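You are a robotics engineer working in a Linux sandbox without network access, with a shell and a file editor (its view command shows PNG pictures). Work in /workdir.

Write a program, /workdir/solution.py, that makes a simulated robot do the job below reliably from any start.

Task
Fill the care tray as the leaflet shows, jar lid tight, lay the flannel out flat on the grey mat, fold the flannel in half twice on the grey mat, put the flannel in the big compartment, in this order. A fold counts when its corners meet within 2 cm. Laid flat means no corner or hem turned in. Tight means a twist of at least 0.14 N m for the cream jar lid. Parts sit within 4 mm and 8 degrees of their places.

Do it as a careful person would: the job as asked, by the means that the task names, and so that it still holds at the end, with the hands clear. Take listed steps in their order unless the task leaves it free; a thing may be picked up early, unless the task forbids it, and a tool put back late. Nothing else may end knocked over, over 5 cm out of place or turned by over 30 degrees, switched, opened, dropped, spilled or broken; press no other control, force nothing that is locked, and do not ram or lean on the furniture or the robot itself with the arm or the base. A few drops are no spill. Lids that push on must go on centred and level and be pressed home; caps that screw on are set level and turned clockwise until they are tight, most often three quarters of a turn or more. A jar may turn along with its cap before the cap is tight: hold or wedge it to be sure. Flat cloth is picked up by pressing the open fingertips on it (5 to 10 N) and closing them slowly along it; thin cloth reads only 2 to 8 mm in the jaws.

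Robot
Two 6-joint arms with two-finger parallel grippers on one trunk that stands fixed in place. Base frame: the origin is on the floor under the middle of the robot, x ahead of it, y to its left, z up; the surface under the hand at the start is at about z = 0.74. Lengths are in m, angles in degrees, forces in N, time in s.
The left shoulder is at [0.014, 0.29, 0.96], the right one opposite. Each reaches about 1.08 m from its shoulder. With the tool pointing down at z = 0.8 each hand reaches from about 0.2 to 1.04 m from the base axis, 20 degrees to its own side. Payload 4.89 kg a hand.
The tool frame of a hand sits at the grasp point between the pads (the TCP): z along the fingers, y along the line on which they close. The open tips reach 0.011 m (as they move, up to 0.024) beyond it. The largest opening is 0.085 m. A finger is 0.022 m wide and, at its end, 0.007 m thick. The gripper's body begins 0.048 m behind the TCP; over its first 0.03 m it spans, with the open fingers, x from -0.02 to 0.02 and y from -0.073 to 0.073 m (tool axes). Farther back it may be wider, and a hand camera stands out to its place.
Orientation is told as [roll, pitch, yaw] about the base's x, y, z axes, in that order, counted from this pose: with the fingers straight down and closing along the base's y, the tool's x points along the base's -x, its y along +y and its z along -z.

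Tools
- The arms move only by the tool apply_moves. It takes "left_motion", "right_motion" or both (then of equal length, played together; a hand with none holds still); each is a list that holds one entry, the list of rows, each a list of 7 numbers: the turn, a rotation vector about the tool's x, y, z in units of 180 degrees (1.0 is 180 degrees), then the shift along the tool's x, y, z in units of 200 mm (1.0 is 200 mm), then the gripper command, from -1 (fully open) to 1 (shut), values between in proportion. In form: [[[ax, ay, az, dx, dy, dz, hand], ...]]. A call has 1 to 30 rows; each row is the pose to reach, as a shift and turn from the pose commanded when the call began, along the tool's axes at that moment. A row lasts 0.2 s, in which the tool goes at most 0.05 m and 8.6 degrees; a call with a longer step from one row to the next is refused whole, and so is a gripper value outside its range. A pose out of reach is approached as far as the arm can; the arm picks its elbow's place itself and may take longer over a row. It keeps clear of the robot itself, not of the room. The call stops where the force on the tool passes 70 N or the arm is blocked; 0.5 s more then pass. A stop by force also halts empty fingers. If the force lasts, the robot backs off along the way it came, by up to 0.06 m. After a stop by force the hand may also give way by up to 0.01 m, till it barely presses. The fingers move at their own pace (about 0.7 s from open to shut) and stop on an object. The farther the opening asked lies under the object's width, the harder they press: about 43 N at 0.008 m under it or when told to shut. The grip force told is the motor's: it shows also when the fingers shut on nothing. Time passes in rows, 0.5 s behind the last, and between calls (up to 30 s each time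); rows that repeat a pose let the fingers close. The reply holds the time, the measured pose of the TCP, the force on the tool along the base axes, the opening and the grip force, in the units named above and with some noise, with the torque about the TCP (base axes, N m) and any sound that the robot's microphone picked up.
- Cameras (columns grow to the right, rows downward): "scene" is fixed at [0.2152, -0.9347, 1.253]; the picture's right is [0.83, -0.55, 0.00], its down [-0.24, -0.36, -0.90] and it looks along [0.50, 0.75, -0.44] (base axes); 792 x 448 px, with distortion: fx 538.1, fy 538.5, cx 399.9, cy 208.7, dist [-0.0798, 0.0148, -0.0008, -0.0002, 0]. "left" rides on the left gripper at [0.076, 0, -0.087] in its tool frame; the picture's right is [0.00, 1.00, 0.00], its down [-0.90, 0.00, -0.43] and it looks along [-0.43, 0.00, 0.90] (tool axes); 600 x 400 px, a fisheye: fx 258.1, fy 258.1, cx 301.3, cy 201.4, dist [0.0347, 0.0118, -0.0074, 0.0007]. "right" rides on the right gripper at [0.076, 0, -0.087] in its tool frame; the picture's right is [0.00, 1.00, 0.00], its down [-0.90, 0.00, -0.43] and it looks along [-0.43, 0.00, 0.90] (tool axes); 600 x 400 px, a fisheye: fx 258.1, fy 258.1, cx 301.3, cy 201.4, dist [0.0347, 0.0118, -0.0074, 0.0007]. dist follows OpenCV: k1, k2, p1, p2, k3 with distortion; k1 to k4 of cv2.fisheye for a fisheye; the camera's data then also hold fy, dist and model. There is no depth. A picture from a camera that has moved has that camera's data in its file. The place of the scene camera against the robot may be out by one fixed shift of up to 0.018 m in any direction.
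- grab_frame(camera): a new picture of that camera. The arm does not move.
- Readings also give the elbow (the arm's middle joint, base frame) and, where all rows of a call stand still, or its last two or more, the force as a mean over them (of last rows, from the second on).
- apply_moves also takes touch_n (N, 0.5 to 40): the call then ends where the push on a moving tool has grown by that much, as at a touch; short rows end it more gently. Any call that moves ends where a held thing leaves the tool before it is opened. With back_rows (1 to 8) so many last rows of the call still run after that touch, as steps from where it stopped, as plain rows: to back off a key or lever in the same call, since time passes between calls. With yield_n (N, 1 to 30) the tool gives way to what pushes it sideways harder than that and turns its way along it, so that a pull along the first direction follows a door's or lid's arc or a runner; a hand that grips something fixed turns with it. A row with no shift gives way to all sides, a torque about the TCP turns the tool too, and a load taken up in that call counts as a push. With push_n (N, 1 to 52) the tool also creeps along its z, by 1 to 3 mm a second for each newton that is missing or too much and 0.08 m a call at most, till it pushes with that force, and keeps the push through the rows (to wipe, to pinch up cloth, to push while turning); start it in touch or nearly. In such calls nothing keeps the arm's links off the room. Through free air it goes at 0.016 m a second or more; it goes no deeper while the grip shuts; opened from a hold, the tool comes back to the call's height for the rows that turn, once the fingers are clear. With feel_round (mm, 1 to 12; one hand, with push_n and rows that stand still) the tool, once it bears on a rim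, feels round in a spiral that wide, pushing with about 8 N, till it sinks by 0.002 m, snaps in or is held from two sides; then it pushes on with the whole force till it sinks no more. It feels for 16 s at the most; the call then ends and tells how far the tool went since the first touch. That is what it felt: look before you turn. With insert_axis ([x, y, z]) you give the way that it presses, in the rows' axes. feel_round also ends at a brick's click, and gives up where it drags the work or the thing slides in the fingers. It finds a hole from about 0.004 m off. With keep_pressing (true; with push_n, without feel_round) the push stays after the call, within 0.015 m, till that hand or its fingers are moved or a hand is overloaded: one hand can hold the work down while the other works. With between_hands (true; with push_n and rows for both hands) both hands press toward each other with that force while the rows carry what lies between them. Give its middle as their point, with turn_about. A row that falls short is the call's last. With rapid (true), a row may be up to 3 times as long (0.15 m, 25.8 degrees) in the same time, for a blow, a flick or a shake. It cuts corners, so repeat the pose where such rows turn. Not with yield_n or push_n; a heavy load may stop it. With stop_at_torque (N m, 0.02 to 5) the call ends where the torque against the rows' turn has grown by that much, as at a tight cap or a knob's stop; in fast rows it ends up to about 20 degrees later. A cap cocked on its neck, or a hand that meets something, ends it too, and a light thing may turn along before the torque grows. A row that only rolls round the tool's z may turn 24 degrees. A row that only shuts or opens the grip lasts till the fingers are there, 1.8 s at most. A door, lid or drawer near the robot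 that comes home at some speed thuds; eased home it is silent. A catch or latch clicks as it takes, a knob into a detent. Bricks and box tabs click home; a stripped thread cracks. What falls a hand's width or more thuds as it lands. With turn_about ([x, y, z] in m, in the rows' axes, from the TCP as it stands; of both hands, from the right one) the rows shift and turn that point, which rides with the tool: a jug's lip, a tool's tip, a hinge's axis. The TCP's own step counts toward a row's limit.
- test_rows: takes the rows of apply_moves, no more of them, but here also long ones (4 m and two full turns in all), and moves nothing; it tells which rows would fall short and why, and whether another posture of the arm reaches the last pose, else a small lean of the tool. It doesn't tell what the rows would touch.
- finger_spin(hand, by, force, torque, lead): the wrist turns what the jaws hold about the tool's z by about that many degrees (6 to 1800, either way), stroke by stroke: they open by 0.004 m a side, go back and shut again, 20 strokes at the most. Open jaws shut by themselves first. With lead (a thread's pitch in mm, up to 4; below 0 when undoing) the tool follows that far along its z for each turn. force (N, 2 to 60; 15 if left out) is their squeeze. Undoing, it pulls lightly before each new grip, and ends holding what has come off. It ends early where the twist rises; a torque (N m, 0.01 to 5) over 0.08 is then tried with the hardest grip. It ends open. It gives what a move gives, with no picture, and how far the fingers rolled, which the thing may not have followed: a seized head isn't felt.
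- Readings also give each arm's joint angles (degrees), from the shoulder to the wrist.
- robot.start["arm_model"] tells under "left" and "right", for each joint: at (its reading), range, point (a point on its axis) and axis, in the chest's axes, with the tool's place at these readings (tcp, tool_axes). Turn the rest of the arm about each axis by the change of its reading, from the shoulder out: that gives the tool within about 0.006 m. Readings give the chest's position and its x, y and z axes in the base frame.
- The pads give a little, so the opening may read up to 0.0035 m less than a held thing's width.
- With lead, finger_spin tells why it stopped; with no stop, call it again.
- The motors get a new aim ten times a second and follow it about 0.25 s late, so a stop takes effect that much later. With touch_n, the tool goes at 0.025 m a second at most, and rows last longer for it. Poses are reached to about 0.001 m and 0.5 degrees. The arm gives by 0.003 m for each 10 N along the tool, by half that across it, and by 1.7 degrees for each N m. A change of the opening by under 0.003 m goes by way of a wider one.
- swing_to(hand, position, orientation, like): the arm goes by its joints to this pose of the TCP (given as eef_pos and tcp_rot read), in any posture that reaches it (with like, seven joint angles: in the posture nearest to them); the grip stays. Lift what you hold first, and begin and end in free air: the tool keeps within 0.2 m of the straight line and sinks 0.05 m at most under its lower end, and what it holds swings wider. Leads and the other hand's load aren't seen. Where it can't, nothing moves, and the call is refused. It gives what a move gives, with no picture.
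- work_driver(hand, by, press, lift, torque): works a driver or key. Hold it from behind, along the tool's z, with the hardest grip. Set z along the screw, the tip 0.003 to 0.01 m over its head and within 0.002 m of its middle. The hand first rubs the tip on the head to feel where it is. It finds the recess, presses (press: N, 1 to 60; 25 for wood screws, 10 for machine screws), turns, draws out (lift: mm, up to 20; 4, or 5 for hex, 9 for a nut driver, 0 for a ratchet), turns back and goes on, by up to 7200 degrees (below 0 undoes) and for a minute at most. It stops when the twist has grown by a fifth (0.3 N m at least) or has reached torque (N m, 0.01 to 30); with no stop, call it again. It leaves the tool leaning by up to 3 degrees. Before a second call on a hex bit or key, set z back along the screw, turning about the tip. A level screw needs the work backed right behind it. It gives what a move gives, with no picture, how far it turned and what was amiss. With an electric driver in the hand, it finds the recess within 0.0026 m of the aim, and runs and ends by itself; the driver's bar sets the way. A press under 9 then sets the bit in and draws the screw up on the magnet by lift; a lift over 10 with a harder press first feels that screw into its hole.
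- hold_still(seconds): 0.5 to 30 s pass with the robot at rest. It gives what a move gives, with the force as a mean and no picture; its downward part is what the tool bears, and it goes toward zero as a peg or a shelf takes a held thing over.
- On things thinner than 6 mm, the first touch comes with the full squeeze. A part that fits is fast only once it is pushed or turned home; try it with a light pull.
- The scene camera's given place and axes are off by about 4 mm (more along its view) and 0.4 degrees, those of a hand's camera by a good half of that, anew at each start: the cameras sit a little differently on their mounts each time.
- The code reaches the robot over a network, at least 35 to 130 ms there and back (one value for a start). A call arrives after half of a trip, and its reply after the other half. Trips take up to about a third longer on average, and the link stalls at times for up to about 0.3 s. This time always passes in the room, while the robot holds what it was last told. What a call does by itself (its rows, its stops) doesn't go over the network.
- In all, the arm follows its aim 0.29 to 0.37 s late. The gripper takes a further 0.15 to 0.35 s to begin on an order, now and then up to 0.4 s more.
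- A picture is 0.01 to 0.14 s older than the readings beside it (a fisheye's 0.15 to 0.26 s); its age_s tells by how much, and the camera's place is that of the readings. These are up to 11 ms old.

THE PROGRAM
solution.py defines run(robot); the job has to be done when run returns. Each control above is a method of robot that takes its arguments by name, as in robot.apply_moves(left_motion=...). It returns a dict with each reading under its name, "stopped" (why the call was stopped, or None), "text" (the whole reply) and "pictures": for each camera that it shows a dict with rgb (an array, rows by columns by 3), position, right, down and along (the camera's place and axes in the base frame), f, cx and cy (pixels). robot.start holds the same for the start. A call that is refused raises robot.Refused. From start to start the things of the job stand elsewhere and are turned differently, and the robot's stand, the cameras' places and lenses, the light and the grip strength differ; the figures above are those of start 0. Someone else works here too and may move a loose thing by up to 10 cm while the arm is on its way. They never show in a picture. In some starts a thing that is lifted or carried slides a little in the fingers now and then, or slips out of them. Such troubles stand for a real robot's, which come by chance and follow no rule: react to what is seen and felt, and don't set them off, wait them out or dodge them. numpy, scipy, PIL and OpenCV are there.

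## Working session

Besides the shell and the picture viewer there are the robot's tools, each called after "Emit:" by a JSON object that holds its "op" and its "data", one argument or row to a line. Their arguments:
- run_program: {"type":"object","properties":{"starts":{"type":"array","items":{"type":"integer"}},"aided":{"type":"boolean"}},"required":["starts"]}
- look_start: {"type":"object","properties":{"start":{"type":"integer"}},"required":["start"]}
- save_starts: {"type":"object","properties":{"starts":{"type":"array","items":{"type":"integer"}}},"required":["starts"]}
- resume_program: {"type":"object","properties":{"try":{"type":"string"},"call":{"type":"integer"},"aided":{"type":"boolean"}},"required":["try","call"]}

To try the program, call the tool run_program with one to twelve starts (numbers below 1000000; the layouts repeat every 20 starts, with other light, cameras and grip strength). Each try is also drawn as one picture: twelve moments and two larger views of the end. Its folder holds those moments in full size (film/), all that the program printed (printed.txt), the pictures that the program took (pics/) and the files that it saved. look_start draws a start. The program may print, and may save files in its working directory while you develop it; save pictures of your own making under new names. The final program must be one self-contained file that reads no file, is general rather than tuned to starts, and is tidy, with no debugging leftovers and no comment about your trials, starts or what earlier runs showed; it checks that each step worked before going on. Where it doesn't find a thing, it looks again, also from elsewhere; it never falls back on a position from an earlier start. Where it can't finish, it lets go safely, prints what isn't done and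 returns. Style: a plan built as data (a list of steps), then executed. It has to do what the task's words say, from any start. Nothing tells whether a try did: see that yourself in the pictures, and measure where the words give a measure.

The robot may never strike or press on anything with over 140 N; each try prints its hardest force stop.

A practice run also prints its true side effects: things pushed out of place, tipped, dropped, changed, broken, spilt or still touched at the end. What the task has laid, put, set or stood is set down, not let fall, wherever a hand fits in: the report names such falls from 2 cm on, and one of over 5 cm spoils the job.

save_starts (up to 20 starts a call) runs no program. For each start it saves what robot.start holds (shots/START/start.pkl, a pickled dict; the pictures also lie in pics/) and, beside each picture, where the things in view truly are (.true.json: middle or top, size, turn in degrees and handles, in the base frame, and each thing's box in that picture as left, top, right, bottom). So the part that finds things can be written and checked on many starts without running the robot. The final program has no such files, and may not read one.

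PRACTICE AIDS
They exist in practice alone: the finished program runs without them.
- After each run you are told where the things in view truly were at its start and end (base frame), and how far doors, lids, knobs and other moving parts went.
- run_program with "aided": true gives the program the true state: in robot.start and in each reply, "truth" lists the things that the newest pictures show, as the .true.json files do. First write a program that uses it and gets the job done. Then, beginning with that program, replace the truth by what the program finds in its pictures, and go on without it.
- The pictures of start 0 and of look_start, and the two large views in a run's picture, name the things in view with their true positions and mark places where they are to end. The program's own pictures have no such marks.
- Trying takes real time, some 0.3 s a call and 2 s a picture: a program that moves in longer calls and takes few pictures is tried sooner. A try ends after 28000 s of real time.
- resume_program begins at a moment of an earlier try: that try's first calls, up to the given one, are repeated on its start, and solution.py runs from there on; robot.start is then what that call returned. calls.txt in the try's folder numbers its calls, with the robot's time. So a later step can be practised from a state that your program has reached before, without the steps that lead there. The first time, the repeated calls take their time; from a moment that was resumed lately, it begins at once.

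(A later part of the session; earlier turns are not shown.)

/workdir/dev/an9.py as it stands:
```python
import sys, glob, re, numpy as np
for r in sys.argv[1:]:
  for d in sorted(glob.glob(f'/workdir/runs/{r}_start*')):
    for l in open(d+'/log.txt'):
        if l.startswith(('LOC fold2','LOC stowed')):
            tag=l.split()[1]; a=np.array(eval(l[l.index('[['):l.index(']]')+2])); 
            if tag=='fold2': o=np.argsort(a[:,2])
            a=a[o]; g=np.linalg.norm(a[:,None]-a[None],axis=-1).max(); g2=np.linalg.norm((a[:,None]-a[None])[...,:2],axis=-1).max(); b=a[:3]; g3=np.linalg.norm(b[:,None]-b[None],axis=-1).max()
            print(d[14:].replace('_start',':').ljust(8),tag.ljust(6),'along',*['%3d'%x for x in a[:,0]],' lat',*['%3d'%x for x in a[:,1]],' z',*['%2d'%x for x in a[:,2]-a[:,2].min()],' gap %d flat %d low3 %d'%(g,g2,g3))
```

Emit:
{"op": "run_program", "data": {
  "starts": [100,101,103,104,106,107,109,111,113,115,116,118],
  "aided": true
}}

```text
start 100: the program ran to its end; ended at 481 s after 181 calls; force stops 0; side effects: none; picture: runs/054_start100/film.png
truly, at the start (base frame, m): care tray middle [0.859, -0.38, 0.756], turned -175.0 degrees; black polish tin middle [0.532, -0.501, 0.751], turned 137.0 degrees; brown polish tin middle [0.39, -0.377, 0.751], turned -32.0 degrees; suede block middle [0.604, -0.297, 0.753], turned -93.0 degrees; horsehair brush middle [0.678, -0.524, 0.756], turned -179.0 degrees; shoe cream jar middle [0.683, -0.407, 0.762], turned 66.0 degrees; cream jar lid middle [0.658, -0.208, 0.747], turned -106.0 degrees; flannel middle [0.67, 0.299, 0.759], its own corners [[0.569, 0.283, 0.743], [0.67, 0.268, 0.741], [0.777, 0.274, 0.741], [0.64, 0.371, 0.741]], 24% lying open; grey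 mat top [0.628, 0.045, 0.742], turned -90.0 degrees; big compartment top [0.852, -0.308, 0.746], turned -175.0 degrees; leaflet middle [0.892, 0.071, 0.873], turned -89.0 degrees; heel block middle [0.517, -0.653, 0.754], turned -90.0 degrees; heel trim middle [0.601, -0.653, 0.756], turned -90.0 degrees
truly, at the end (base frame, m): care tray middle [0.859, -0.38, 0.756], turned -175.0 degrees; black polish tin middle [0.532, -0.501, 0.751], turned 137.0 degrees; brown polish tin middle [0.39, -0.377, 0.751], turned -32.0 degrees; suede block middle [0.604, -0.297, 0.753], turned -93.0 degrees; horsehair brush middle [0.678, -0.524, 0.756], turned -179.0 degrees; shoe cream jar middle [0.683, -0.407, 0.762], turned 66.0 degrees; cream jar lid middle [0.658, -0.208, 0.747], turned -106.0 degrees; flannel middle [0.589, 0.031, 0.75], its own corners [[0.647, 0.102, 0.744], [0.62, 0.104, 0.743], [0.623, 0.116, 0.75], [0.623, 0.112, 0.743]], 26% lying open; grey mat top [0.628, 0.045, 0.742], turned -90.0 degrees; big compartment top [0.852, -0.308, 0.746], turned -175.0 degrees; right blue pump middle [0.579, 0.587, 0.781], turned -180.0 degrees; left blue pump middle [0.668, 0.587, 0.781], turned -180.0 degrees; heel block middle [0.517, -0.653, 0.754], turned -90.0 degrees; heel trim middle [0.601, -0.653, 0.756], turned -90.0 degrees; pulp toe form middle [0.756, 0.566, 0.755], turned -180.0 degrees; drying sachet middle [0.756, 0.475, 0.748], turned -90.0 degrees

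start 101: the program ran to its end; ended at 431 s after 224 calls; force stops 0; side effects: ct cloth is still touched; picture: runs/054_start101/film.png
truly, at the start (base frame, m): care tray middle [0.606, -0.196, 0.756], turned -88.0 degrees; black polish tin middle [0.585, -0.341, 0.751], turned -90.0 degrees; brown polish tin middle [0.746, -0.432, 0.751], turned 10.0 degrees; suede block middle [0.607, -0.442, 0.753], turned -165.0 degrees; horsehair brush middle [0.704, -0.35, 0.756], turned -16.0 degrees; shoe cream jar middle [0.825, -0.324, 0.762], turned 128.0 degrees; cream jar lid middle [0.521, -0.509, 0.747], turned -135.0 degrees; flannel middle [0.676, 0.332, 0.758], its own corners [[0.576, 0.344, 0.741], [0.675, 0.302, 0.741], [0.76, 0.264, 0.744], [0.683, 0.407, 0.741]], 25% lying open; grey mat top [0.678, 0.095, 0.742], turned -90.0 degrees; big compartment top [0.534, -0.199, 0.746], turned -88.0 degrees; heel trim middle [0.651, -0.603, 0.756], turned -90.0 degrees; heel lift middle [0.735, -0.603, 0.752], turned -90.0 degrees; heel tip middle [0.819, -0.603, 0.758], turned -90.0 degrees; heel block middle [0.567, -0.603, 0.754], turned -90.0 degrees; leaflet middle [0.947, 0.12, 0.873], turned -90.0 degrees; steel shank middle [0.618, -0.681, 0.772], turned -90.0 degrees
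truly, at the end (base frame, m): care tray middle [0.606, -0.196, 0.756], turned -88.0 degrees; black polish tin middle [0.585, -0.341, 0.751], turned -90.0 degrees; brown polish tin middle [0.746, -0.432, 0.751], turned 10.0 degrees; suede block middle [0.607, -0.442, 0.753], turned -165.0 degrees; horsehair brush middle [0.704, -0.35, 0.756], turned -16.0 degrees; shoe cream jar middle [0.825, -0.324, 0.762], turned 128.0 degrees; cream jar lid middle [0.521, -0.509, 0.747], turned -135.0 degrees; flannel middle [0.492, -0.323, 0.863], its own corners [[0.508, -0.32, 0.906], [0.502, -0.367, 0.874], [0.572, -0.269, 0.747], [0.463, -0.339, 0.741]], 17% lying open; grey mat top [0.678, 0.095, 0.742], turned -90.0 degrees; big compartment top [0.534, -0.199, 0.746], turned -88.0 degrees; right blue pump middle [0.629, 0.637, 0.781], turned -180.0 degrees; heel block middle [0.567, -0.603, 0.754], turned -90.0 degrees; left blue pump middle [0.718, 0.637, 0.781], turned -180.0 degrees; heel trim middle [0.651, -0.603, 0.756], turned -90.0 degrees; steel shank middle [0.618, -0.681, 0.772], turned -90.0 degrees; pulp toe form middle [0.806, 0.616, 0.755], turned -180.0 degrees

start 103: the program ran to its end; ended at 456 s after 173 calls; force stops 0; side effects: none; picture: runs/054_start103/film.png
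truly, at the start (base frame, m): care tray middle [0.682, -0.304, 0.756], turned -89.0 degrees; black polish tin middle [0.433, -0.412, 0.751], turned 48.0 degrees; brown polish tin middle [0.594, -0.578, 0.751], turned -95.0 degrees; suede block middle [0.701, -0.591, 0.753], turned 53.0 degrees; horsehair brush middle [0.735, -0.507, 0.756], turned -15.0 degrees; shoe cream jar middle [0.985, -0.354, 0.762], turned 102.0 degrees; cream jar lid middle [0.845, -0.573, 0.747], turned -156.0 degrees; flannel middle [0.737, 0.224, 0.757], its own corners [[0.638, 0.228, 0.744], [0.723, 0.189, 0.741], [0.832, 0.16, 0.743], [0.72, 0.274, 0.741]], 25% lying open; grey mat top [0.728, -0.005, 0.742], turned -90.0 degrees; big compartment top [0.61, -0.305, 0.746], turned -89.0 degrees; heel block middle [0.617, -0.703, 0.754], turned -90.0 degrees; heel trim middle [0.701, -0.703, 0.756], turned -90.0 degrees
truly, at the end (base frame, m): care tray middle [0.682, -0.304, 0.756], turned -89.0 degrees; black polish tin middle [0.433, -0.412, 0.751], turned 48.0 degrees; brown polish tin middle [0.594, -0.578, 0.751], turned -95.0 degrees; suede block middle [0.701, -0.591, 0.753], turned 53.0 degrees; horsehair brush middle [0.735, -0.507, 0.756], turned -15.0 degrees; shoe cream jar middle [0.985, -0.354, 0.762], turned 102.0 degrees; cream jar lid middle [0.845, -0.573, 0.747], turned -156.0 degrees; flannel middle [0.663, -0.02, 0.75], its own corners [[0.581, -0.119, 0.743], [0.579, -0.121, 0.755], [0.586, 0.126, 0.743], [0.777, 0.002, 0.743]], 50% lying open; grey mat top [0.728, -0.005, 0.742], turned -90.0 degrees; big compartment top [0.61, -0.305, 0.746], turned -89.0 degrees; right blue pump middle [0.679, 0.537, 0.781], turned -180.0 degrees; heel block middle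 [0.617, -0.703, 0.754], turned -90.0 degrees; left blue pump middle [0.768, 0.537, 0.781], turned -180.0 degrees; heel trim middle [0.701, -0.703, 0.756], turned -90.0 degrees; steel shank middle [0.668, -0.781, 0.772], turned -90.0 degrees

start 104: the program ran to its end; ended at 606 s after 222 calls; force stops 0; side effects: none; picture: runs/054_start104/film.png
truly, at the start (base frame, m): care tray middle [0.743, -0.176, 0.756], turned -90.0 degrees; black polish tin middle [0.415, -0.23, 0.751], turned -91.0 degrees; brown polish tin middle [0.913, -0.408, 0.751], turned -96.0 degrees; suede block middle [0.819, -0.429, 0.753], turned -97.0 degrees; horsehair brush middle [0.484, -0.439, 0.756], turned -147.0 degrees; shoe cream jar middle [0.661, -0.383, 0.762], turned 11.0 degrees; cream jar lid middle [0.861, -0.339, 0.747], turned -174.0 degrees; flannel middle [0.73, 0.397, 0.753], its own corners [[0.619, 0.367, 0.747], [0.734, 0.355, 0.741], [0.838, 0.38, 0.741], [0.737, 0.518, 0.741]], 30% lying open; grey mat top [0.728, 0.145, 0.742], turned -90.0 degrees; big compartment top [0.671, -0.177, 0.746], turned -90.0 degrees; heel block middle [0.617, -0.553, 0.754], turned -90.0 degrees; leaflet middle [0.99, 0.155, 0.873], turned -89.0 degrees; steel shank middle [0.667, -0.631, 0.772], turned -90.0 degrees; heel trim middle [0.701, -0.553, 0.756], turned -90.0 degrees
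truly, at the end (base frame, m): care tray middle [0.743, -0.176, 0.756], turned -90.0 degrees; black polish tin middle [0.415, -0.23, 0.751], turned -91.0 degrees; brown polish tin middle [0.913, -0.408, 0.751], turned -96.0 degrees; suede block middle [0.819, -0.429, 0.753], turned -97.0 degrees; horsehair brush middle [0.484, -0.439, 0.756], turned -147.0 degrees; shoe cream jar middle [0.661, -0.383, 0.762], turned 11.0 degrees; cream jar lid middle [0.861, -0.339, 0.747], turned -174.0 degrees; flannel middle [0.648, -0.174, 0.752], its own corners [[0.582, -0.13, 0.767], [0.584, -0.131, 0.759], [0.582, -0.117, 0.752], [0.582, -0.129, 0.754]], 25% lying open; grey mat top [0.728, 0.145, 0.742], turned -90.0 degrees; big compartment top [0.671, -0.177, 0.746], turned -90.0 degrees; right blue pump middle [0.679, 0.686, 0.781], turned 180.0 degrees; left blue pump middle [0.768, 0.686, 0.781], turned 180.0 degrees; heel trim middle [0.701, -0.553, 0.756], turned -90.0 degrees; heel lift middle [0.785, -0.553, 0.752], turned -90.0 degrees; heel block middle [0.617, -0.553, 0.754], turned -90.0 degrees; leaflet middle [0.991, 0.154, 0.873], turned -89.0 degrees

start 106: the program ran to its end; ended at 460 s after 174 calls; force stops 0; side effects: none; picture: runs/054_start106/film.png
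truly, at the start (base frame, m): care tray middle [0.648, -0.305, 0.756], turned -90.0 degrees; black polish tin middle [0.65, -0.553, 0.751], turned -160.0 degrees; brown polish tin middle [0.491, -0.607, 0.751], turned 75.0 degrees; suede block middle [0.509, -0.496, 0.753], turned 22.0 degrees; horsehair brush middle [0.621, -0.475, 0.756], turned 12.0 degrees; shoe cream jar middle [0.887, -0.401, 0.762], turned 19.0 degrees; cream jar lid middle [0.359, -0.337, 0.747], turned 45.0 degrees; flannel middle [0.586, 0.249, 0.756], its own corners [[0.46, 0.221, 0.741], [0.575, 0.203, 0.741], [0.696, 0.224, 0.741], [0.538, 0.331, 0.741]], 33% lying open; grey mat top [0.628, -0.005, 0.742], turned -90.0 degrees; big compartment top [0.576, -0.305, 0.746], turned -90.0 degrees; leaflet middle [0.897, 0.02, 0.873], turned -90.0 degrees; heel trim middle [0.601, -0.703, 0.756], turned -90.0 degrees; heel lift middle [0.685, -0.703, 0.752], turned -90.0 degrees; heel block middle [0.517, -0.703, 0.754], turned -90.0 degrees; heel tip middle [0.769, -0.703, 0.758], turned -90.0 degrees
truly, at the end (base frame, m): care tray middle [0.648, -0.305, 0.756], turned -90.0 degrees; black polish tin middle [0.65, -0.553, 0.751], turned -160.0 degrees; brown polish tin middle [0.491, -0.607, 0.751], turned 75.0 degrees; suede block middle [0.509, -0.496, 0.753], turned 22.0 degrees; horsehair brush middle [0.621, -0.475, 0.756], turned 12.0 degrees; shoe cream jar middle [0.887, -0.401, 0.762], turned 19.0 degrees; cream jar lid middle [0.359, -0.337, 0.747], turned 45.0 degrees; flannel middle [0.693, 0.016, 0.747], its own corners [[0.653, -0.069, 0.743], [0.728, 0.177, 0.747], [0.555, 0.102, 0.745], [0.67, -0.134, 0.747]], 59% lying open; grey mat top [0.628, -0.005, 0.742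], turned -90.0 degrees; big compartment top [0.576, -0.305, 0.746], turned -90.0 degrees; right blue pump middle [0.579, 0.537, 0.781], turned -180.0 degrees; left blue pump middle [0.668, 0.537, 0.781], turned -180.0 degrees; heel block middle [0.517, -0.703, 0.754], turned -90.0 degrees; heel trim middle [0.601, -0.703, 0.756], turned -90.0 degrees; pulp toe form middle [0.756, 0.516, 0.755], turned -180.0 degrees; drying sachet middle [0.756, 0.425, 0.748], turned -90.0 degrees

start 107: the program ran to its end; ended at 582 s after 219 calls; force stops 0; side effects: none; picture: runs/054_start107/film.png
truly, at the start (base frame, m): care tray middle [0.727, -0.146, 0.757], turned 92.0 degrees; black polish tin middle [0.62, -0.344, 0.751], turned -111.0 degrees; brown polish tin middle [0.7, -0.468, 0.751], turned 133.0 degrees; suede block middle [0.858, -0.414, 0.753], turned 148.0 degrees; horsehair brush middle [0.727, -0.334, 0.756], turned -111.0 degrees; shoe cream jar middle [0.792, -0.475, 0.762], turned -89.0 degrees; cream jar lid middle [0.984, -0.24, 0.747], turned 120.0 degrees; flannel middle [0.827, 0.333, 0.757], its own corners [[0.725, 0.353, 0.742], [0.824, 0.304, 0.741], [0.917, 0.271, 0.741], [0.828, 0.426, 0.744]], 24% lying open; grey mat top [0.778, 0.095, 0.742], turned -90.0 degrees; big compartment top [0.799, -0.144, 0.747], turned 92.0 degrees; heel block middle [0.667, -0.603, 0.754], turned -90.0 degrees
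truly, at the end (base frame, m): care tray middle [0.724, -0.191, 0.756], turned 89.0 degrees; black polish tin middle [0.62, -0.344, 0.751], turned -111.0 degrees; brown polish tin middle [0.7, -0.468, 0.751], turned 133.0 degrees; suede block middle [0.858, -0.414, 0.753], turned 148.0 degrees; horsehair brush middle [0.726, -0.341, 0.756], turned -111.0 degrees; shoe cream jar middle [0.792, -0.475, 0.762], turned -89.0 degrees; cream jar lid middle [0.984, -0.24, 0.747], turned 120.0 degrees; flannel middle [0.771, 0.087, 0.747], its own corners [[0.853, 0.189, 0.743], [0.858, 0.187, 0.743], [0.638, 0.11, 0.743], [0.647, 0.113, 0.747]], 44% lying open; grey mat top [0.778, 0.095, 0.742], turned -90.0 degrees; big compartment top [0.796, -0.192, 0.746], turned 89.0 degrees; right blue pump middle [0.729, 0.636, 0.781], turned 180.0 degrees; heel block middle [0.667, -0.603, 0.754], turned -90.0 degrees; left blue pump middle [0.818, 0.636, 0.781], turned 180.0 degrees; heel trim middle [0.751, -0.603, 0.756], turned -90.0 degrees

start 109: the program ran to its end; ended at 590 s after 228 calls; force stops 0; side effects: none; picture: runs/054_start109/film.png
truly, at the start (base frame, m): care tray middle [0.584, -0.174, 0.757], turned -104.0 degrees; black polish tin middle [0.58, -0.403, 0.751], turned 137.0 degrees; brown polish tin middle [0.718, -0.366, 0.751], turned -75.0 degrees; suede block middle [0.424, -0.372, 0.753], turned 164.0 degrees; horsehair brush middle [0.818, -0.432, 0.756], turned 7.0 degrees; shoe cream jar middle [0.948, -0.258, 0.762], turned -117.0 degrees; cream jar lid middle [0.684, -0.502, 0.747], turned 138.0 degrees; flannel middle [0.68, 0.371, 0.757], its own corners [[0.572, 0.4, 0.741], [0.665, 0.345, 0.741], [0.775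, 0.317, 0.741], [0.681, 0.459, 0.742]], 26% lying open; grey mat top [0.678, 0.095, 0.742], turned -90.0 degrees; big compartment top [0.514, -0.157, 0.747], turned -104.0 degrees; heel lift middle [0.735, -0.603, 0.752], turned -90.0 degrees; heel trim middle [0.651, -0.603, 0.756], turned -90.0 degrees; heel tip middle [0.819, -0.603, 0.758], turned -90.0 degrees; heel block middle [0.567, -0.603, 0.754], turned -90.0 degrees
truly, at the end (base frame, m): care tray middle [0.583, -0.228, 0.756], turned -105.0 degrees; black polish tin middle [0.58, -0.403, 0.751], turned 137.0 degrees; brown polish tin middle [0.714, -0.389, 0.752], turned -78.0 degrees; suede block middle [0.424, -0.372, 0.753], turned 164.0 degrees; horsehair brush middle [0.818, -0.432, 0.756], turned 7.0 degrees; shoe cream jar middle [0.948, -0.258, 0.762], turned -117.0 degrees; cream jar lid middle [0.684, -0.502, 0.747], turned 138.0 degrees; flannel middle [0.493, -0.189, 0.751], its own corners [[0.446, -0.117, 0.747], [0.459, -0.119, 0.753], [0.448, -0.107, 0.753], [0.444, -0.126, 0.778]], 26% lying open; grey mat top [0.678, 0.095, 0.742], turned -90.0 degrees; big compartment top [0.514, -0.21, 0.746], turned -105.0 degrees; right blue pump middle [0.629, 0.637, 0.781], turned -180.0 degrees; left blue pump middle [0.718, 0.637, 0.781], turned -180.0 degrees; pulp toe form middle [0.806, 0.616, 0.755], turned -180.0 degrees; drying sachet middle [0.806, 0.525, 0.748], turned -90.0 degrees; heel block middle [0.567, -0.603, 0.754], turned -90.0 degrees; pulp toe form middle [0.806, 0.716, 0.755], turned -180.0 degrees

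start 111: the program ran to its end; ended at 468 s after 178 calls; force stops 0; side effects: none; picture: runs/054_start111/film.png
truly, at the start (base frame, m): care tray middle [0.645, -0.089, 0.758], turned -167.0 degrees; black polish tin middle [0.633, -0.447, 0.751], turned -22.0 degrees; brown polish tin middle [0.376, -0.373, 0.751], turned 9.0 degrees; suede block middle [0.438, -0.197, 0.753], turned 53.0 degrees; horsehair brush middle [0.721, -0.348, 0.756], turned -29.0 degrees; shoe cream jar middle [0.917, -0.173, 0.762], turned 164.0 degrees; cream jar lid middle [0.335, -0.196, 0.747], turned 88.0 degrees; flannel middle [0.668, 0.435, 0.757], its own corners [[0.587, 0.471, 0.747], [0.66, 0.403, 0.741], [0.764, 0.38, 0.741], [0.705, 0.507, 0.741]], 24% lying open; grey mat top [0.628, 0.145, 0.742], turned -90.0 degrees; big compartment top [0.629, -0.019, 0.748], turned -167.0 degrees; drying sachet middle [0.756, 0.575, 0.748], turned -90.0 degrees; leaflet middle [0.902, 0.153, 0.873], turned -90.0 degrees
truly, at the end (base frame, m): care tray middle [0.643, -0.229, 0.756], turned -168.0 degrees; black polish tin middle [0.633, -0.447, 0.751], turned -22.0 degrees; brown polish tin middle [0.376, -0.373, 0.751], turned 9.0 degrees; suede block middle [0.438, -0.197, 0.753], turned 53.0 degrees; horsehair brush middle [0.728, -0.401, 0.756], turned 12.0 degrees; shoe cream jar middle [0.917, -0.173, 0.762], turned 164.0 degrees; cream jar lid middle [0.335, -0.196, 0.747], turned 88.0 degrees; flannel middle [0.696, 0.184, 0.75], its own corners [[0.752, 0.31, 0.763], [0.758, 0.071, 0.754], [0.73, 0.084, 0.743], [0.742, 0.307, 0.768]], 35% lying open; grey mat top [0.628, 0.145, 0.742], turned -90.0 degrees; big compartment top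 [0.628, -0.159, 0.746], turned -168.0 degrees; right blue pump middle [0.579, 0.686, 0.781], turned 180.0 degrees; left blue pump middle [0.668, 0.686, 0.781], turned 180.0 degrees; heel block middle [0.517, -0.553, 0.754], turned -90.0 degrees; heel trim middle [0.601, -0.553, 0.756], turned -90.0 degrees; pulp toe form middle [0.756, 0.666, 0.755], turned -180.0 degrees; drying sachet middle [0.756, 0.575, 0.748], turned -90.0 degrees

start 113: the program ran to its end; ended at 542 s after 208 calls; force stops 0; side effects: none; picture: runs/054_start113/film.png
truly, at the start (base frame, m): care tray middle [0.6, -0.192, 0.758], turned -179.0 degrees; black polish tin middle [0.468, -0.418, 0.751], turned -2.0 degrees; brown polish tin middle [0.605, -0.572, 0.751], turned -69.0 degrees; suede block middle [0.855, -0.48, 0.753], turned 122.0 degrees; horsehair brush middle [0.34, -0.486, 0.756], turned 97.0 degrees; shoe cream jar middle [0.363, -0.271, 0.762], turned 12.0 degrees; cream jar lid middle [0.848, -0.35, 0.747], turned -7.0 degrees; flannel middle [0.593, 0.267, 0.757], its own corners [[0.487, 0.289, 0.746], [0.58, 0.233, 0.741], [0.673, 0.193, 0.741], [0.605, 0.34, 0.742]], 25% lying open; grey mat top [0.628, -0.005, 0.742], turned -90.0 degrees; big compartment top [0.599, -0.12, 0.749], turned -179.0 degrees
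truly, at the end (base frame, m): care tray middle [0.592, -0.364, 0.756], turned 179.0 degrees; black polish tin middle [0.468, -0.418, 0.751], turned -2.0 degrees; brown polish tin middle [0.605, -0.572, 0.751], turned -69.0 degrees; suede block middle [0.855, -0.48, 0.753], turned 122.0 degrees; horsehair brush middle [0.34, -0.486, 0.756], turned 97.0 degrees; shoe cream jar middle [0.363, -0.271, 0.762], turned 12.0 degrees; cream jar lid middle [0.848, -0.35, 0.747], turned -7.0 degrees; flannel middle [0.594, -0.019, 0.748], its own corners [[0.626, 0.058, 0.743], [0.633, 0.056, 0.749], [0.631, 0.068, 0.746], [0.642, 0.058, 0.746]], 26% lying open; grey mat top [0.628, -0.005, 0.742], turned -90.0 degrees; big compartment top [0.593, -0.292, 0.746], turned 179.0 degrees; right blue pump middle [0.579, 0.537, 0.781], turned -180.0 degrees; left blue pump middle [0.668, 0.537, 0.781], turned -180.0 degrees; heel block middle [0.517, -0.703, 0.754], turned -90.0 degrees; heel trim middle [0.601, -0.703, 0.756], turned -90.0 degrees; pulp toe form middle [0.756, 0.516, 0.755], turned -180.0 degrees; drying sachet middle [0.756, 0.425, 0.748], turned -90.0 degrees

start 115: the program ran to its end; ended at 452 s after 179 calls; force stops 0; side effects: none; picture: runs/054_start115/film.png
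truly, at the start (base frame, m): care tray middle [0.704, -0.166, 0.756], turned -91.0 degrees; black polish tin middle [0.621, -0.421, 0.751], turned -35.0 degrees; brown polish tin middle [0.346, -0.308, 0.751], turned -13.0 degrees; suede block middle [0.809, -0.439, 0.753], turned -7.0 degrees; horsehair brush middle [0.422, -0.203, 0.756], turned 56.0 degrees; shoe cream jar middle [0.686, -0.311, 0.762], turned 42.0 degrees; cream jar lid middle [0.472, -0.3, 0.747], turned 64.0 degrees; flannel middle [0.693, 0.438, 0.757], its own corners [[0.594, 0.442, 0.742], [0.685, 0.391, 0.741], [0.789, 0.385, 0.741], [0.716, 0.522, 0.741]], 27% lying open; grey mat top [0.678, 0.145, 0.742], turned -90.0 degrees; big compartment top [0.632, -0.165, 0.746], turned -91.0 degrees; drying sachet middle [0.806, 0.575, 0.748], turned -90.0 degrees; leaflet middle [0.942, 0.18, 0.873], turned -89.0 degrees; right blue pump middle [0.629, 0.686, 0.781], turned 180.0 degrees
truly, at the end (base frame, m): care tray middle [0.704, -0.166, 0.756], turned -91.0 degrees; black polish tin middle [0.621, -0.421, 0.751], turned -35.0 degrees; brown polish tin middle [0.346, -0.308, 0.751], turned -13.0 degrees; suede block middle [0.809, -0.439, 0.753], turned -7.0 degrees; horsehair brush middle [0.422, -0.203, 0.756], turned 56.0 degrees; shoe cream jar middle [0.686, -0.311, 0.762], turned 42.0 degrees; cream jar lid middle [0.472, -0.3, 0.747], turned 64.0 degrees; flannel middle [0.65, 0.262, 0.752], its own corners [[0.614, 0.146, 0.744], [0.632, 0.383, 0.775], [0.608, 0.383, 0.77], [0.602, 0.146, 0.743]], 27% lying open; grey mat top [0.678, 0.145, 0.742], turned -90.0 degrees; big compartment top [0.632, -0.165, 0.746], turned -91.0 degrees; right blue pump middle [0.629,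 0.686, 0.781], turned 180.0 degrees; heel block middle [0.567, -0.553, 0.754], turned -90.0 degrees; left blue pump middle [0.718, 0.686, 0.781], turned 180.0 degrees; heel trim middle [0.651, -0.553, 0.756], turned -90.0 degrees; steel shank middle [0.617, -0.631, 0.772], turned -90.0 degrees; pulp toe form middle [0.806, 0.666, 0.755], turned -180.0 degrees

start 116: the program ran to its end; ended at 462 s after 167 calls; force stops 0; side effects: none; picture: runs/054_start116/film.png
truly, at the start (base frame, m): care tray middle [0.764, -0.135, 0.756], turned 84.0 degrees; black polish tin middle [0.336, -0.198, 0.751], turned -124.0 degrees; brown polish tin middle [0.438, -0.337, 0.751], turned -111.0 degrees; suede block middle [0.744, -0.427, 0.753], turned 89.0 degrees; horsehair brush middle [0.548, -0.401, 0.756], turned -162.0 degrees; shoe cream jar middle [0.789, -0.296, 0.762], turned -113.0 degrees; cream jar lid middle [0.695, -0.333, 0.747], turned -158.0 degrees; flannel middle [0.585, 0.48, 0.758], its own corners [[0.491, 0.512, 0.742], [0.573, 0.441, 0.741], [0.653, 0.404, 0.744], [0.627, 0.55, 0.741]], 26% lying open; grey mat top [0.628, 0.195, 0.742], turned -90.0 degrees; big compartment top [0.836, -0.142, 0.746], turned 84.0 degrees; heel block middle [0.517, -0.503, 0.754], turned -90.0 degrees; heel trim middle [0.601, -0.503, 0.756], turned -90.0 degrees; leaflet middle [0.897, 0.221, 0.873], turned -91.0 degrees; heel lift middle [0.685, -0.503, 0.752], turned -90.0 degrees; steel shank middle [0.567, -0.581, 0.772], turned -90.0 degrees; heel tip middle [0.769, -0.503, 0.758], turned -90.0 degrees
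truly, at the end (base frame, m): care tray middle [0.764, -0.135, 0.756], turned 84.0 degrees; black polish tin middle [0.336, -0.198, 0.751], turned -124.0 degrees; brown polish tin middle [0.438, -0.337, 0.751], turned -111.0 degrees; suede block middle [0.744, -0.427, 0.753], turned 89.0 degrees; horsehair brush middle [0.548, -0.401, 0.756], turned -162.0 degrees; shoe cream jar middle [0.789, -0.296, 0.762], turned -113.0 degrees; cream jar lid middle [0.695, -0.333, 0.747], turned -158.0 degrees; flannel middle [0.594, 0.182, 0.748], its own corners [[0.621, 0.258, 0.767], [0.618, 0.263, 0.743], [0.632, 0.265, 0.748], [0.635, 0.263, 0.747]], 26% lying open; grey mat top [0.628, 0.195, 0.742], turned -90.0 degrees; big compartment top [0.836, -0.142, 0.746], turned 84.0 degrees; right blue pump middle [0.579, 0.736, 0.781], turned 180.0 degrees; left blue pump middle [0.668, 0.736, 0.781], turned 180.0 degrees; heel block middle [0.517, -0.503, 0.754], turned -90.0 degrees; heel trim middle [0.601, -0.503, 0.756], turned -90.0 degrees; pulp toe form middle [0.756, 0.716, 0.755], turned -180.0 degrees; drying sachet middle [0.756, 0.625, 0.748], turned -90.0 degrees

start 118: the program ran to its end; ended at 435 s after 167 calls; force stops 0; side effects: none; picture: runs/054_start118/film.png
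truly, at the start (base frame, m): care tray middle [0.698, -0.255, 0.756], turned -90.0 degrees; black polish tin middle [0.442, -0.33, 0.751], turned 129.0 degrees; brown polish tin middle [0.471, -0.478, 0.751], turned 80.0 degrees; suede block middle [0.901, -0.528, 0.753], turned 121.0 degrees; horsehair brush middle [0.663, -0.436, 0.756], turned 169.0 degrees; shoe cream jar middle [0.931, -0.319, 0.762], turned -36.0 degrees; cream jar lid middle [0.756, -0.567, 0.747], turned 57.0 degrees; flannel middle [0.717, 0.319, 0.757], its own corners [[0.613, 0.337, 0.743], [0.708, 0.294, 0.741], [0.802, 0.247, 0.741], [0.726, 0.395, 0.741]], 26% lying open; grey mat top [0.678, 0.045, 0.742], turned -90.0 degrees; big compartment top [0.626, -0.255, 0.746], turned -90.0 degrees; heel block middle [0.567, -0.653, 0.754], turned -90.0 degrees
truly, at the end (base frame, m): care tray middle [0.698, -0.255, 0.756], turned -90.0 degrees; black polish tin middle [0.442, -0.33, 0.751], turned 129.0 degrees; brown polish tin middle [0.471, -0.478, 0.751], turned 80.0 degrees; suede block middle [0.901, -0.528, 0.753], turned 121.0 degrees; horsehair brush middle [0.663, -0.436, 0.756], turned 169.0 degrees; shoe cream jar middle [0.931, -0.319, 0.762], turned -36.0 degrees; cream jar lid middle [0.756, -0.567, 0.747], turned 57.0 degrees; flannel middle [0.659, 0.054, 0.745], its own corners [[0.526, -0.073, 0.748], [0.772, -0.071, 0.752], [0.782, 0.187, 0.757], [0.546, 0.139, 0.745]], 92% lying open; grey mat top [0.678, 0.045, 0.742], turned -90.0 degrees; big compartment top [0.626, -0.255, 0.746], turned -90.0 degrees; right blue pump middle [0.629, 0.586, 0.781], turned 180.0 degrees; heel block middle [0.567, -0.653, 0.754], turned -90.0 degrees; left blue pump middle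 [0.718, 0.586, 0.781], turned 180.0 degrees; heel trim middle [0.651, -0.653, 0.756], turned -90.0 degrees; steel shank middle [0.617, -0.731, 0.772], turned -90.0 degrees; pulp toe form middle [0.806, 0.566, 0.755], turned -180.0 degrees
```

```bash
cd /workdir; python3 dev/story.py 054 | sed -e 's/\[\[[^]]*\],\[[^]]*\],\[[^]]*\],\[[^]]*\]\]//g' -e 's/\[[0-9.,]*\]//g' | cut -c1-900; python3 dev/an9.py 054; grep -H "EXTENT\|^OP" runs/054_start*/log.txt | cut -c6-
```

```text
00 
    CYCLE .25(inf) .38(6.8)R+ .67(2.6)N- .92(1.8)N+ 1.03(iron12,5b,3,8bk-3) 1.04(iron5,5b,1,10bk5) 1.04(flip) again:lR+ .93(1.9)N- 1.02(iron2,5,6,0k8) 1.04(iron2,0,3,2k-6) [FLAT s1.05 o0.99] w2.7,2.0  [fold1 s0.53 o0.51 gap 3 9] (under0.02) w2.3,1.4  [fold2 s0.29 o0.26 gap 28] 
    TROUBLE the second fold is not neat
01 
    CYCLE .26(inf) .41(5.1) again:rR+ 
    TROUBLE the flannel is not to be seen 
    CYCLE 
    TROUBLE the flannel is not to be seen 
    CYCLE 
    TROUBLE the flannel is not to be seen 
    CYCLE 
    TROUBLE the flannel is not to be seen 
    CYCLE 
    TROUBLE the flannel is not to be seen 
    CYCLE 
    TROUBLE the flannel is not to be seen 
    CYCLE 
    TROUBLE the flannel is not to be seen 
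    CYCLE 
    TROUBLE the flannel is not to be seen 
    CYCLE 
    TROUBLE the flannel is not to be seen
03 
    CYCLE .26(inf) .51(3.0)R+ .89(0.8)N- 1.00(iron4,6,19,3k17) .93(3.3)N- .95(flip) again:lR+ .79(2.0)N- 1.03(iron3,3,2,3k5) [FLAT s1.05 o1.00] w2.4,2.4  [fold1 s0.54 o0.50 gap 1 2] (under0.73)N- 
    TROUBLE the lower layer was not caught
04 
    CYCLE .32(5.3)R+ .91(0.6)N- 1.04(iron4,3,1,2k10) 1.05(iron4,1,3,0k-6) [FLAT s1.06 o1.00] w2.3,2.2  [fold1 s0.53 o0.50 gap 2 5] (under0.00) w2.2,2.4  [fold2 s0.29 o0.27 gap 24] 
    TROUBLE the second fold is not neat 
    CYCLE .28(5.3) .37(4.1)R+ .77(2.5)N- .98(iron7,14,5,10bk-5) [FLAT s1.02 o0.97] w2.5,2.1  [fold1 s0.53 o0.50 gap 7 8] (under0.00) w2.9,3.9  [fold2 s0.28 o0.26 gap 29] w0.0,3.3  [stowed s0.27 o0.25 gap 15]  [stowed s0.27 o0.25 gap 16]  [stowed s0.26 o0.25 gap 19]
06 
    CYCLE .34(inf) .46(7.3)R+ .85(1.0)N- 1.02(iron5,1,12,2k8) [FLAT s1.05 o1.00] w2.4,2.0  [fold1 s0.54 o0.51 gap 3 7] (under0.00) w2.4,2.4  [fold2 s0.27 o0.25 gap 13] w0.0,8.0  [fold2 s0.26 o0.24 gap 16] 
    TROUBLE the right hand fell short!short!short 
    CYCLE .26(inf) .26(3.8) .38(6.8)R+ .43(7.7)R+ 
    TROUBLE the flannel does not lie flat
07 
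    CYCLE .26(inf) .32(5.0)R+ .44(2.5)R+ .69(0.6)N- 1.03(iron2,2,5,0k-5) [FLAT s1.05 o1.00] w2.6,2.3  [fold1 s0.53 o0.51 gap 3 5] (under0.00) w2.4,2.6  [fold2 s0.29 o0.28 gap 29] 
    TROUBLE the second fold is not neat 
    CYCLE .42(8.3)R+ .83(0.8)N- 1.02(iron1,2,16b,6k5) 1.04(iron1,2,6,0k-6) [FLAT s1.04 o0.99] w2.4,1.7  [fold1 s0.54 o0.51 gap 3 7] (under0.58) 
    TROUBLE the lower layer was not caught
09 
    CYCLE .27(inf) .32(5.5)R+ .65(2.3)N- .91(3.1)N+ .92(flip)R+ .83(1.9) again:lN- .98(iron10b,1,13,0k-20) 1.04(iron8b,1,8b,2k2) 1.04(flip)R+ .93(1.6)N- 1.03(iron1,4,0,9k-1) [FLAT s1.04 o0.99] w2.0,2.4  [fold1 s0.53 o0.50 gap 3 9] (under0.00) w4.2,3.0  [fold2 s0.28 o0.26 gap 19] w0.0,4.6  [stowed s0.28 o0.26 gap 19]  [stowed s0.28 o0.26 gap 17]  [stowed s0.29 o0.26 gap 32]
11 
    CYCLE .25(inf) .29(3.9) .45(11.2) .38(5.5)R+ .86(1.1)N- 1.02(iron1,5,2,21bk-4) [FLAT s1.04 o0.99] w2.0,1.9  [fold1 s0.53 o0.51 gap 2 5] (under0.00) w2.8,2.3  [fold2 s0.29 o0.27 gap 16] w0.0,7.6  [fold2 s0.28 o0.26 gap 17] 
    TROUBLE the right hand fell short!short 
    CYCLE .27(inf) .39(4.5)R+ 
    TROUBLE the flannel does not lie flat
13 
    CYCLE .25(inf) .37(6.0)R+ .88(0.6)N- .94(4.2)xslip .58(11.9) .54(2.9)R+ .70(4.4)R+ .72(4.0)N- 1.00(iron19,5,0,6k13) 1.02(iron1,1,1,0k-10) 1.04(iron4,1,1,0k9) [FLAT s1.04 o0.99] w2.7,2.3  [fold1 s0.53 o0.51 gap 3 14] (under0.00) w1.7,2.7  [fold2 s0.27 o0.26 gap 16] w0.0,8.4  [fold2 s0.27 o0.26 gap 16] 
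    TROUBLE the right hand fell short!short!short
15 
    CYCLE .28(inf) .35(6.1)R+ .57(10.1) .42(7.2)R+ .49(3.3)R+ .87(3.4)N- 1.04(iron3,14b,5,1k-10) [FLAT s1.05 o0.99] w2.0,2.1  [fold1 s0.53 o0.51 gap 3 12] (under0.00) w2.6,3.3  [fold2 s0.28 o0.26 gap 17] w0.0,6.4  [fold2 s0.27 o0.25 gap 20] 
    TROUBLE the right hand fell short!short 
    CYCLE .27(inf) 
    TROUBLE the flannel does not lie flat
16 
    CYCLE .26(inf) .39(2.9) again:rR+ .79(7.7)R+ .76(9.6) .45(4.5)R+ .86(2.9)N- 1.03(iron4,4,6,3k-8) [FLAT s1.05 o0.98] w2.6,2.5  [fold1 s0.54 o0.51 gap 5 22] (under0.00) w3.5,1.9  [fold2 s0.27 o0.26 gap 24] w0.0,8.0  [fold2 s0.27 o0.26 gap 24] 
    TROUBLE the right hand fell short!short
18 
    CYCLE .27(inf) .36(5.2)R+ .63(3.4)R+ .76(1.8)N- .92(3.7)N+ .94(flip)R+ .83(2.9)N- 1.02(iron10b,4,10,2k-4) 1.05(iron6b,2,0,1k0) 1.05(flip) again:rR+ .95(1.6)N- 
    TROUBLE the flannel does not lie flat
054:100  fold2  along  -9  -4  15  -2  lat  -1   5 -13   9  z  0  0  1  7  gap 28 flat 27 low3 26
054:104  fold2  along  -7  17  -4  -5  lat  -1  -5   2   3  z  0  1  1  8  gap 24 flat 24 low3 24
054:104  fold2  along -20   5   9   5  lat   1   0   4  -4  z  0  1  5  8  gap 29 flat 29 low3 29
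054:104  stowed along   7  -1  -3  -3  lat  -4   2   9  -6  z  3  0  5  6  gap 16 flat 16 low3 16
054:104  stowed along   7  -1  -3  -3  lat  -3   1   8  -7  z  2  0  6  4  gap 15 flat 15 low3 15
054:104  stowed along  10  -2  -3  -4  lat  -2   1   1   0  z  0  2 15  7  gap 20 flat 14 low3 20
054:106  fold2  along  -7   1   5   1  lat  -6   5   1   0  z  0  0  1  6  gap 13 flat 13 low3 13
054:106  fold2  along  -9   2   6   1  lat  -6   4   1   1  z  0  0  0  5  gap 16 flat 16 low3 16
054:107  fold2  along  -6  -7  17  -4  lat   9   1 -10   1  z  0  0  2  4  gap 29 flat 29 low3 29
054:109  fold2  along  -4  -5   9   0  lat   5 -11   2   4  z  0  1  5 12  gap 19 flat 19 low3 19
054:109  stowed along  -1   0   9  -8  lat   5 -11   1   5  z  0  4  8 13  gap 20 flat 17 low3 16
054:109  stowed along   0   0   8  -8  lat   3  -8   2   3  z  0  7  8 14  gap 17 flat 16 low3 13
054:109  stowed along  -1   1  10 -10  lat   3 -10   4   3  z  0  6  6 31  gap 32 flat 20 low3 16
054:111  fold2  along  -7   6   6  -5  lat   0   4  -8   4  z  0  3  3  8  gap 17 flat 16 low3 15
054:111  fold2  along  -8   7   5  -5  lat   0   4  -8   5  z  0  3  3  8  gap 17 flat 16 low3 15
054:113  fold2  along  -4  -2   7  -2  lat   0   8  -5  -3  z  0  4  4  6  gap 15 flat 15 low3 15
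054:113  fold2  along  -7   0   8  -1  lat   0   8  -4  -4  z  0  3  3  6  gap 15 flat 15 low3 15
054:115  fold2  along  -8   4   6  -1  lat  -1  -2   4   0  z  0  1  2 16  gap 17 flat 14 low3 15
054:115  fold2  along -12   4   8   0  lat  -1  -2   3   0  z  0  1  2 17  gap 20 flat 20 low3 20
054:116  fold2  along  -6   6   7  -7  lat   3   1  -3  -2  z  0  4  4 24  gap 24 flat 14 low3 14
054:116  fold2  along  -8   8   6  -7  lat   4  -2   1  -2  z  0  4  5 24  gap 25 flat 17 low3 17
054_start100/log.txt:EXTENT [0.1504, 0.1423]
054_start104/log.txt:EXTENT [0.1546, 0.1388]
054_start104/log.txt:EXTENT [0.1415, 0.1374]
054_start104/log.txt:OP A [0.1358, 0.1438]
054_start104/log.txt:OP L [0.1397, 0.1431]
054_start106/log.txt:EXTENT [0.1387, 0.1394]
054_start107/log.txt:EXTENT [0.1516, 0.1454]
054_start109/log.txt:EXTENT [0.1439, 0.1394]
054_start109/log.txt:OP L [0.1437, 0.1433]
054_start109/log.txt:OP A [0.1468, 0.1423]
054_start111/log.txt:EXTENT [0.1458, 0.1407]
054_start113/log.txt:EXTENT [0.1416, 0.1414]
054_start115/log.txt:EXTENT [0.1436, 0.1388]
054_start116/log.txt:EXTENT [0.1408, 0.1391]
```

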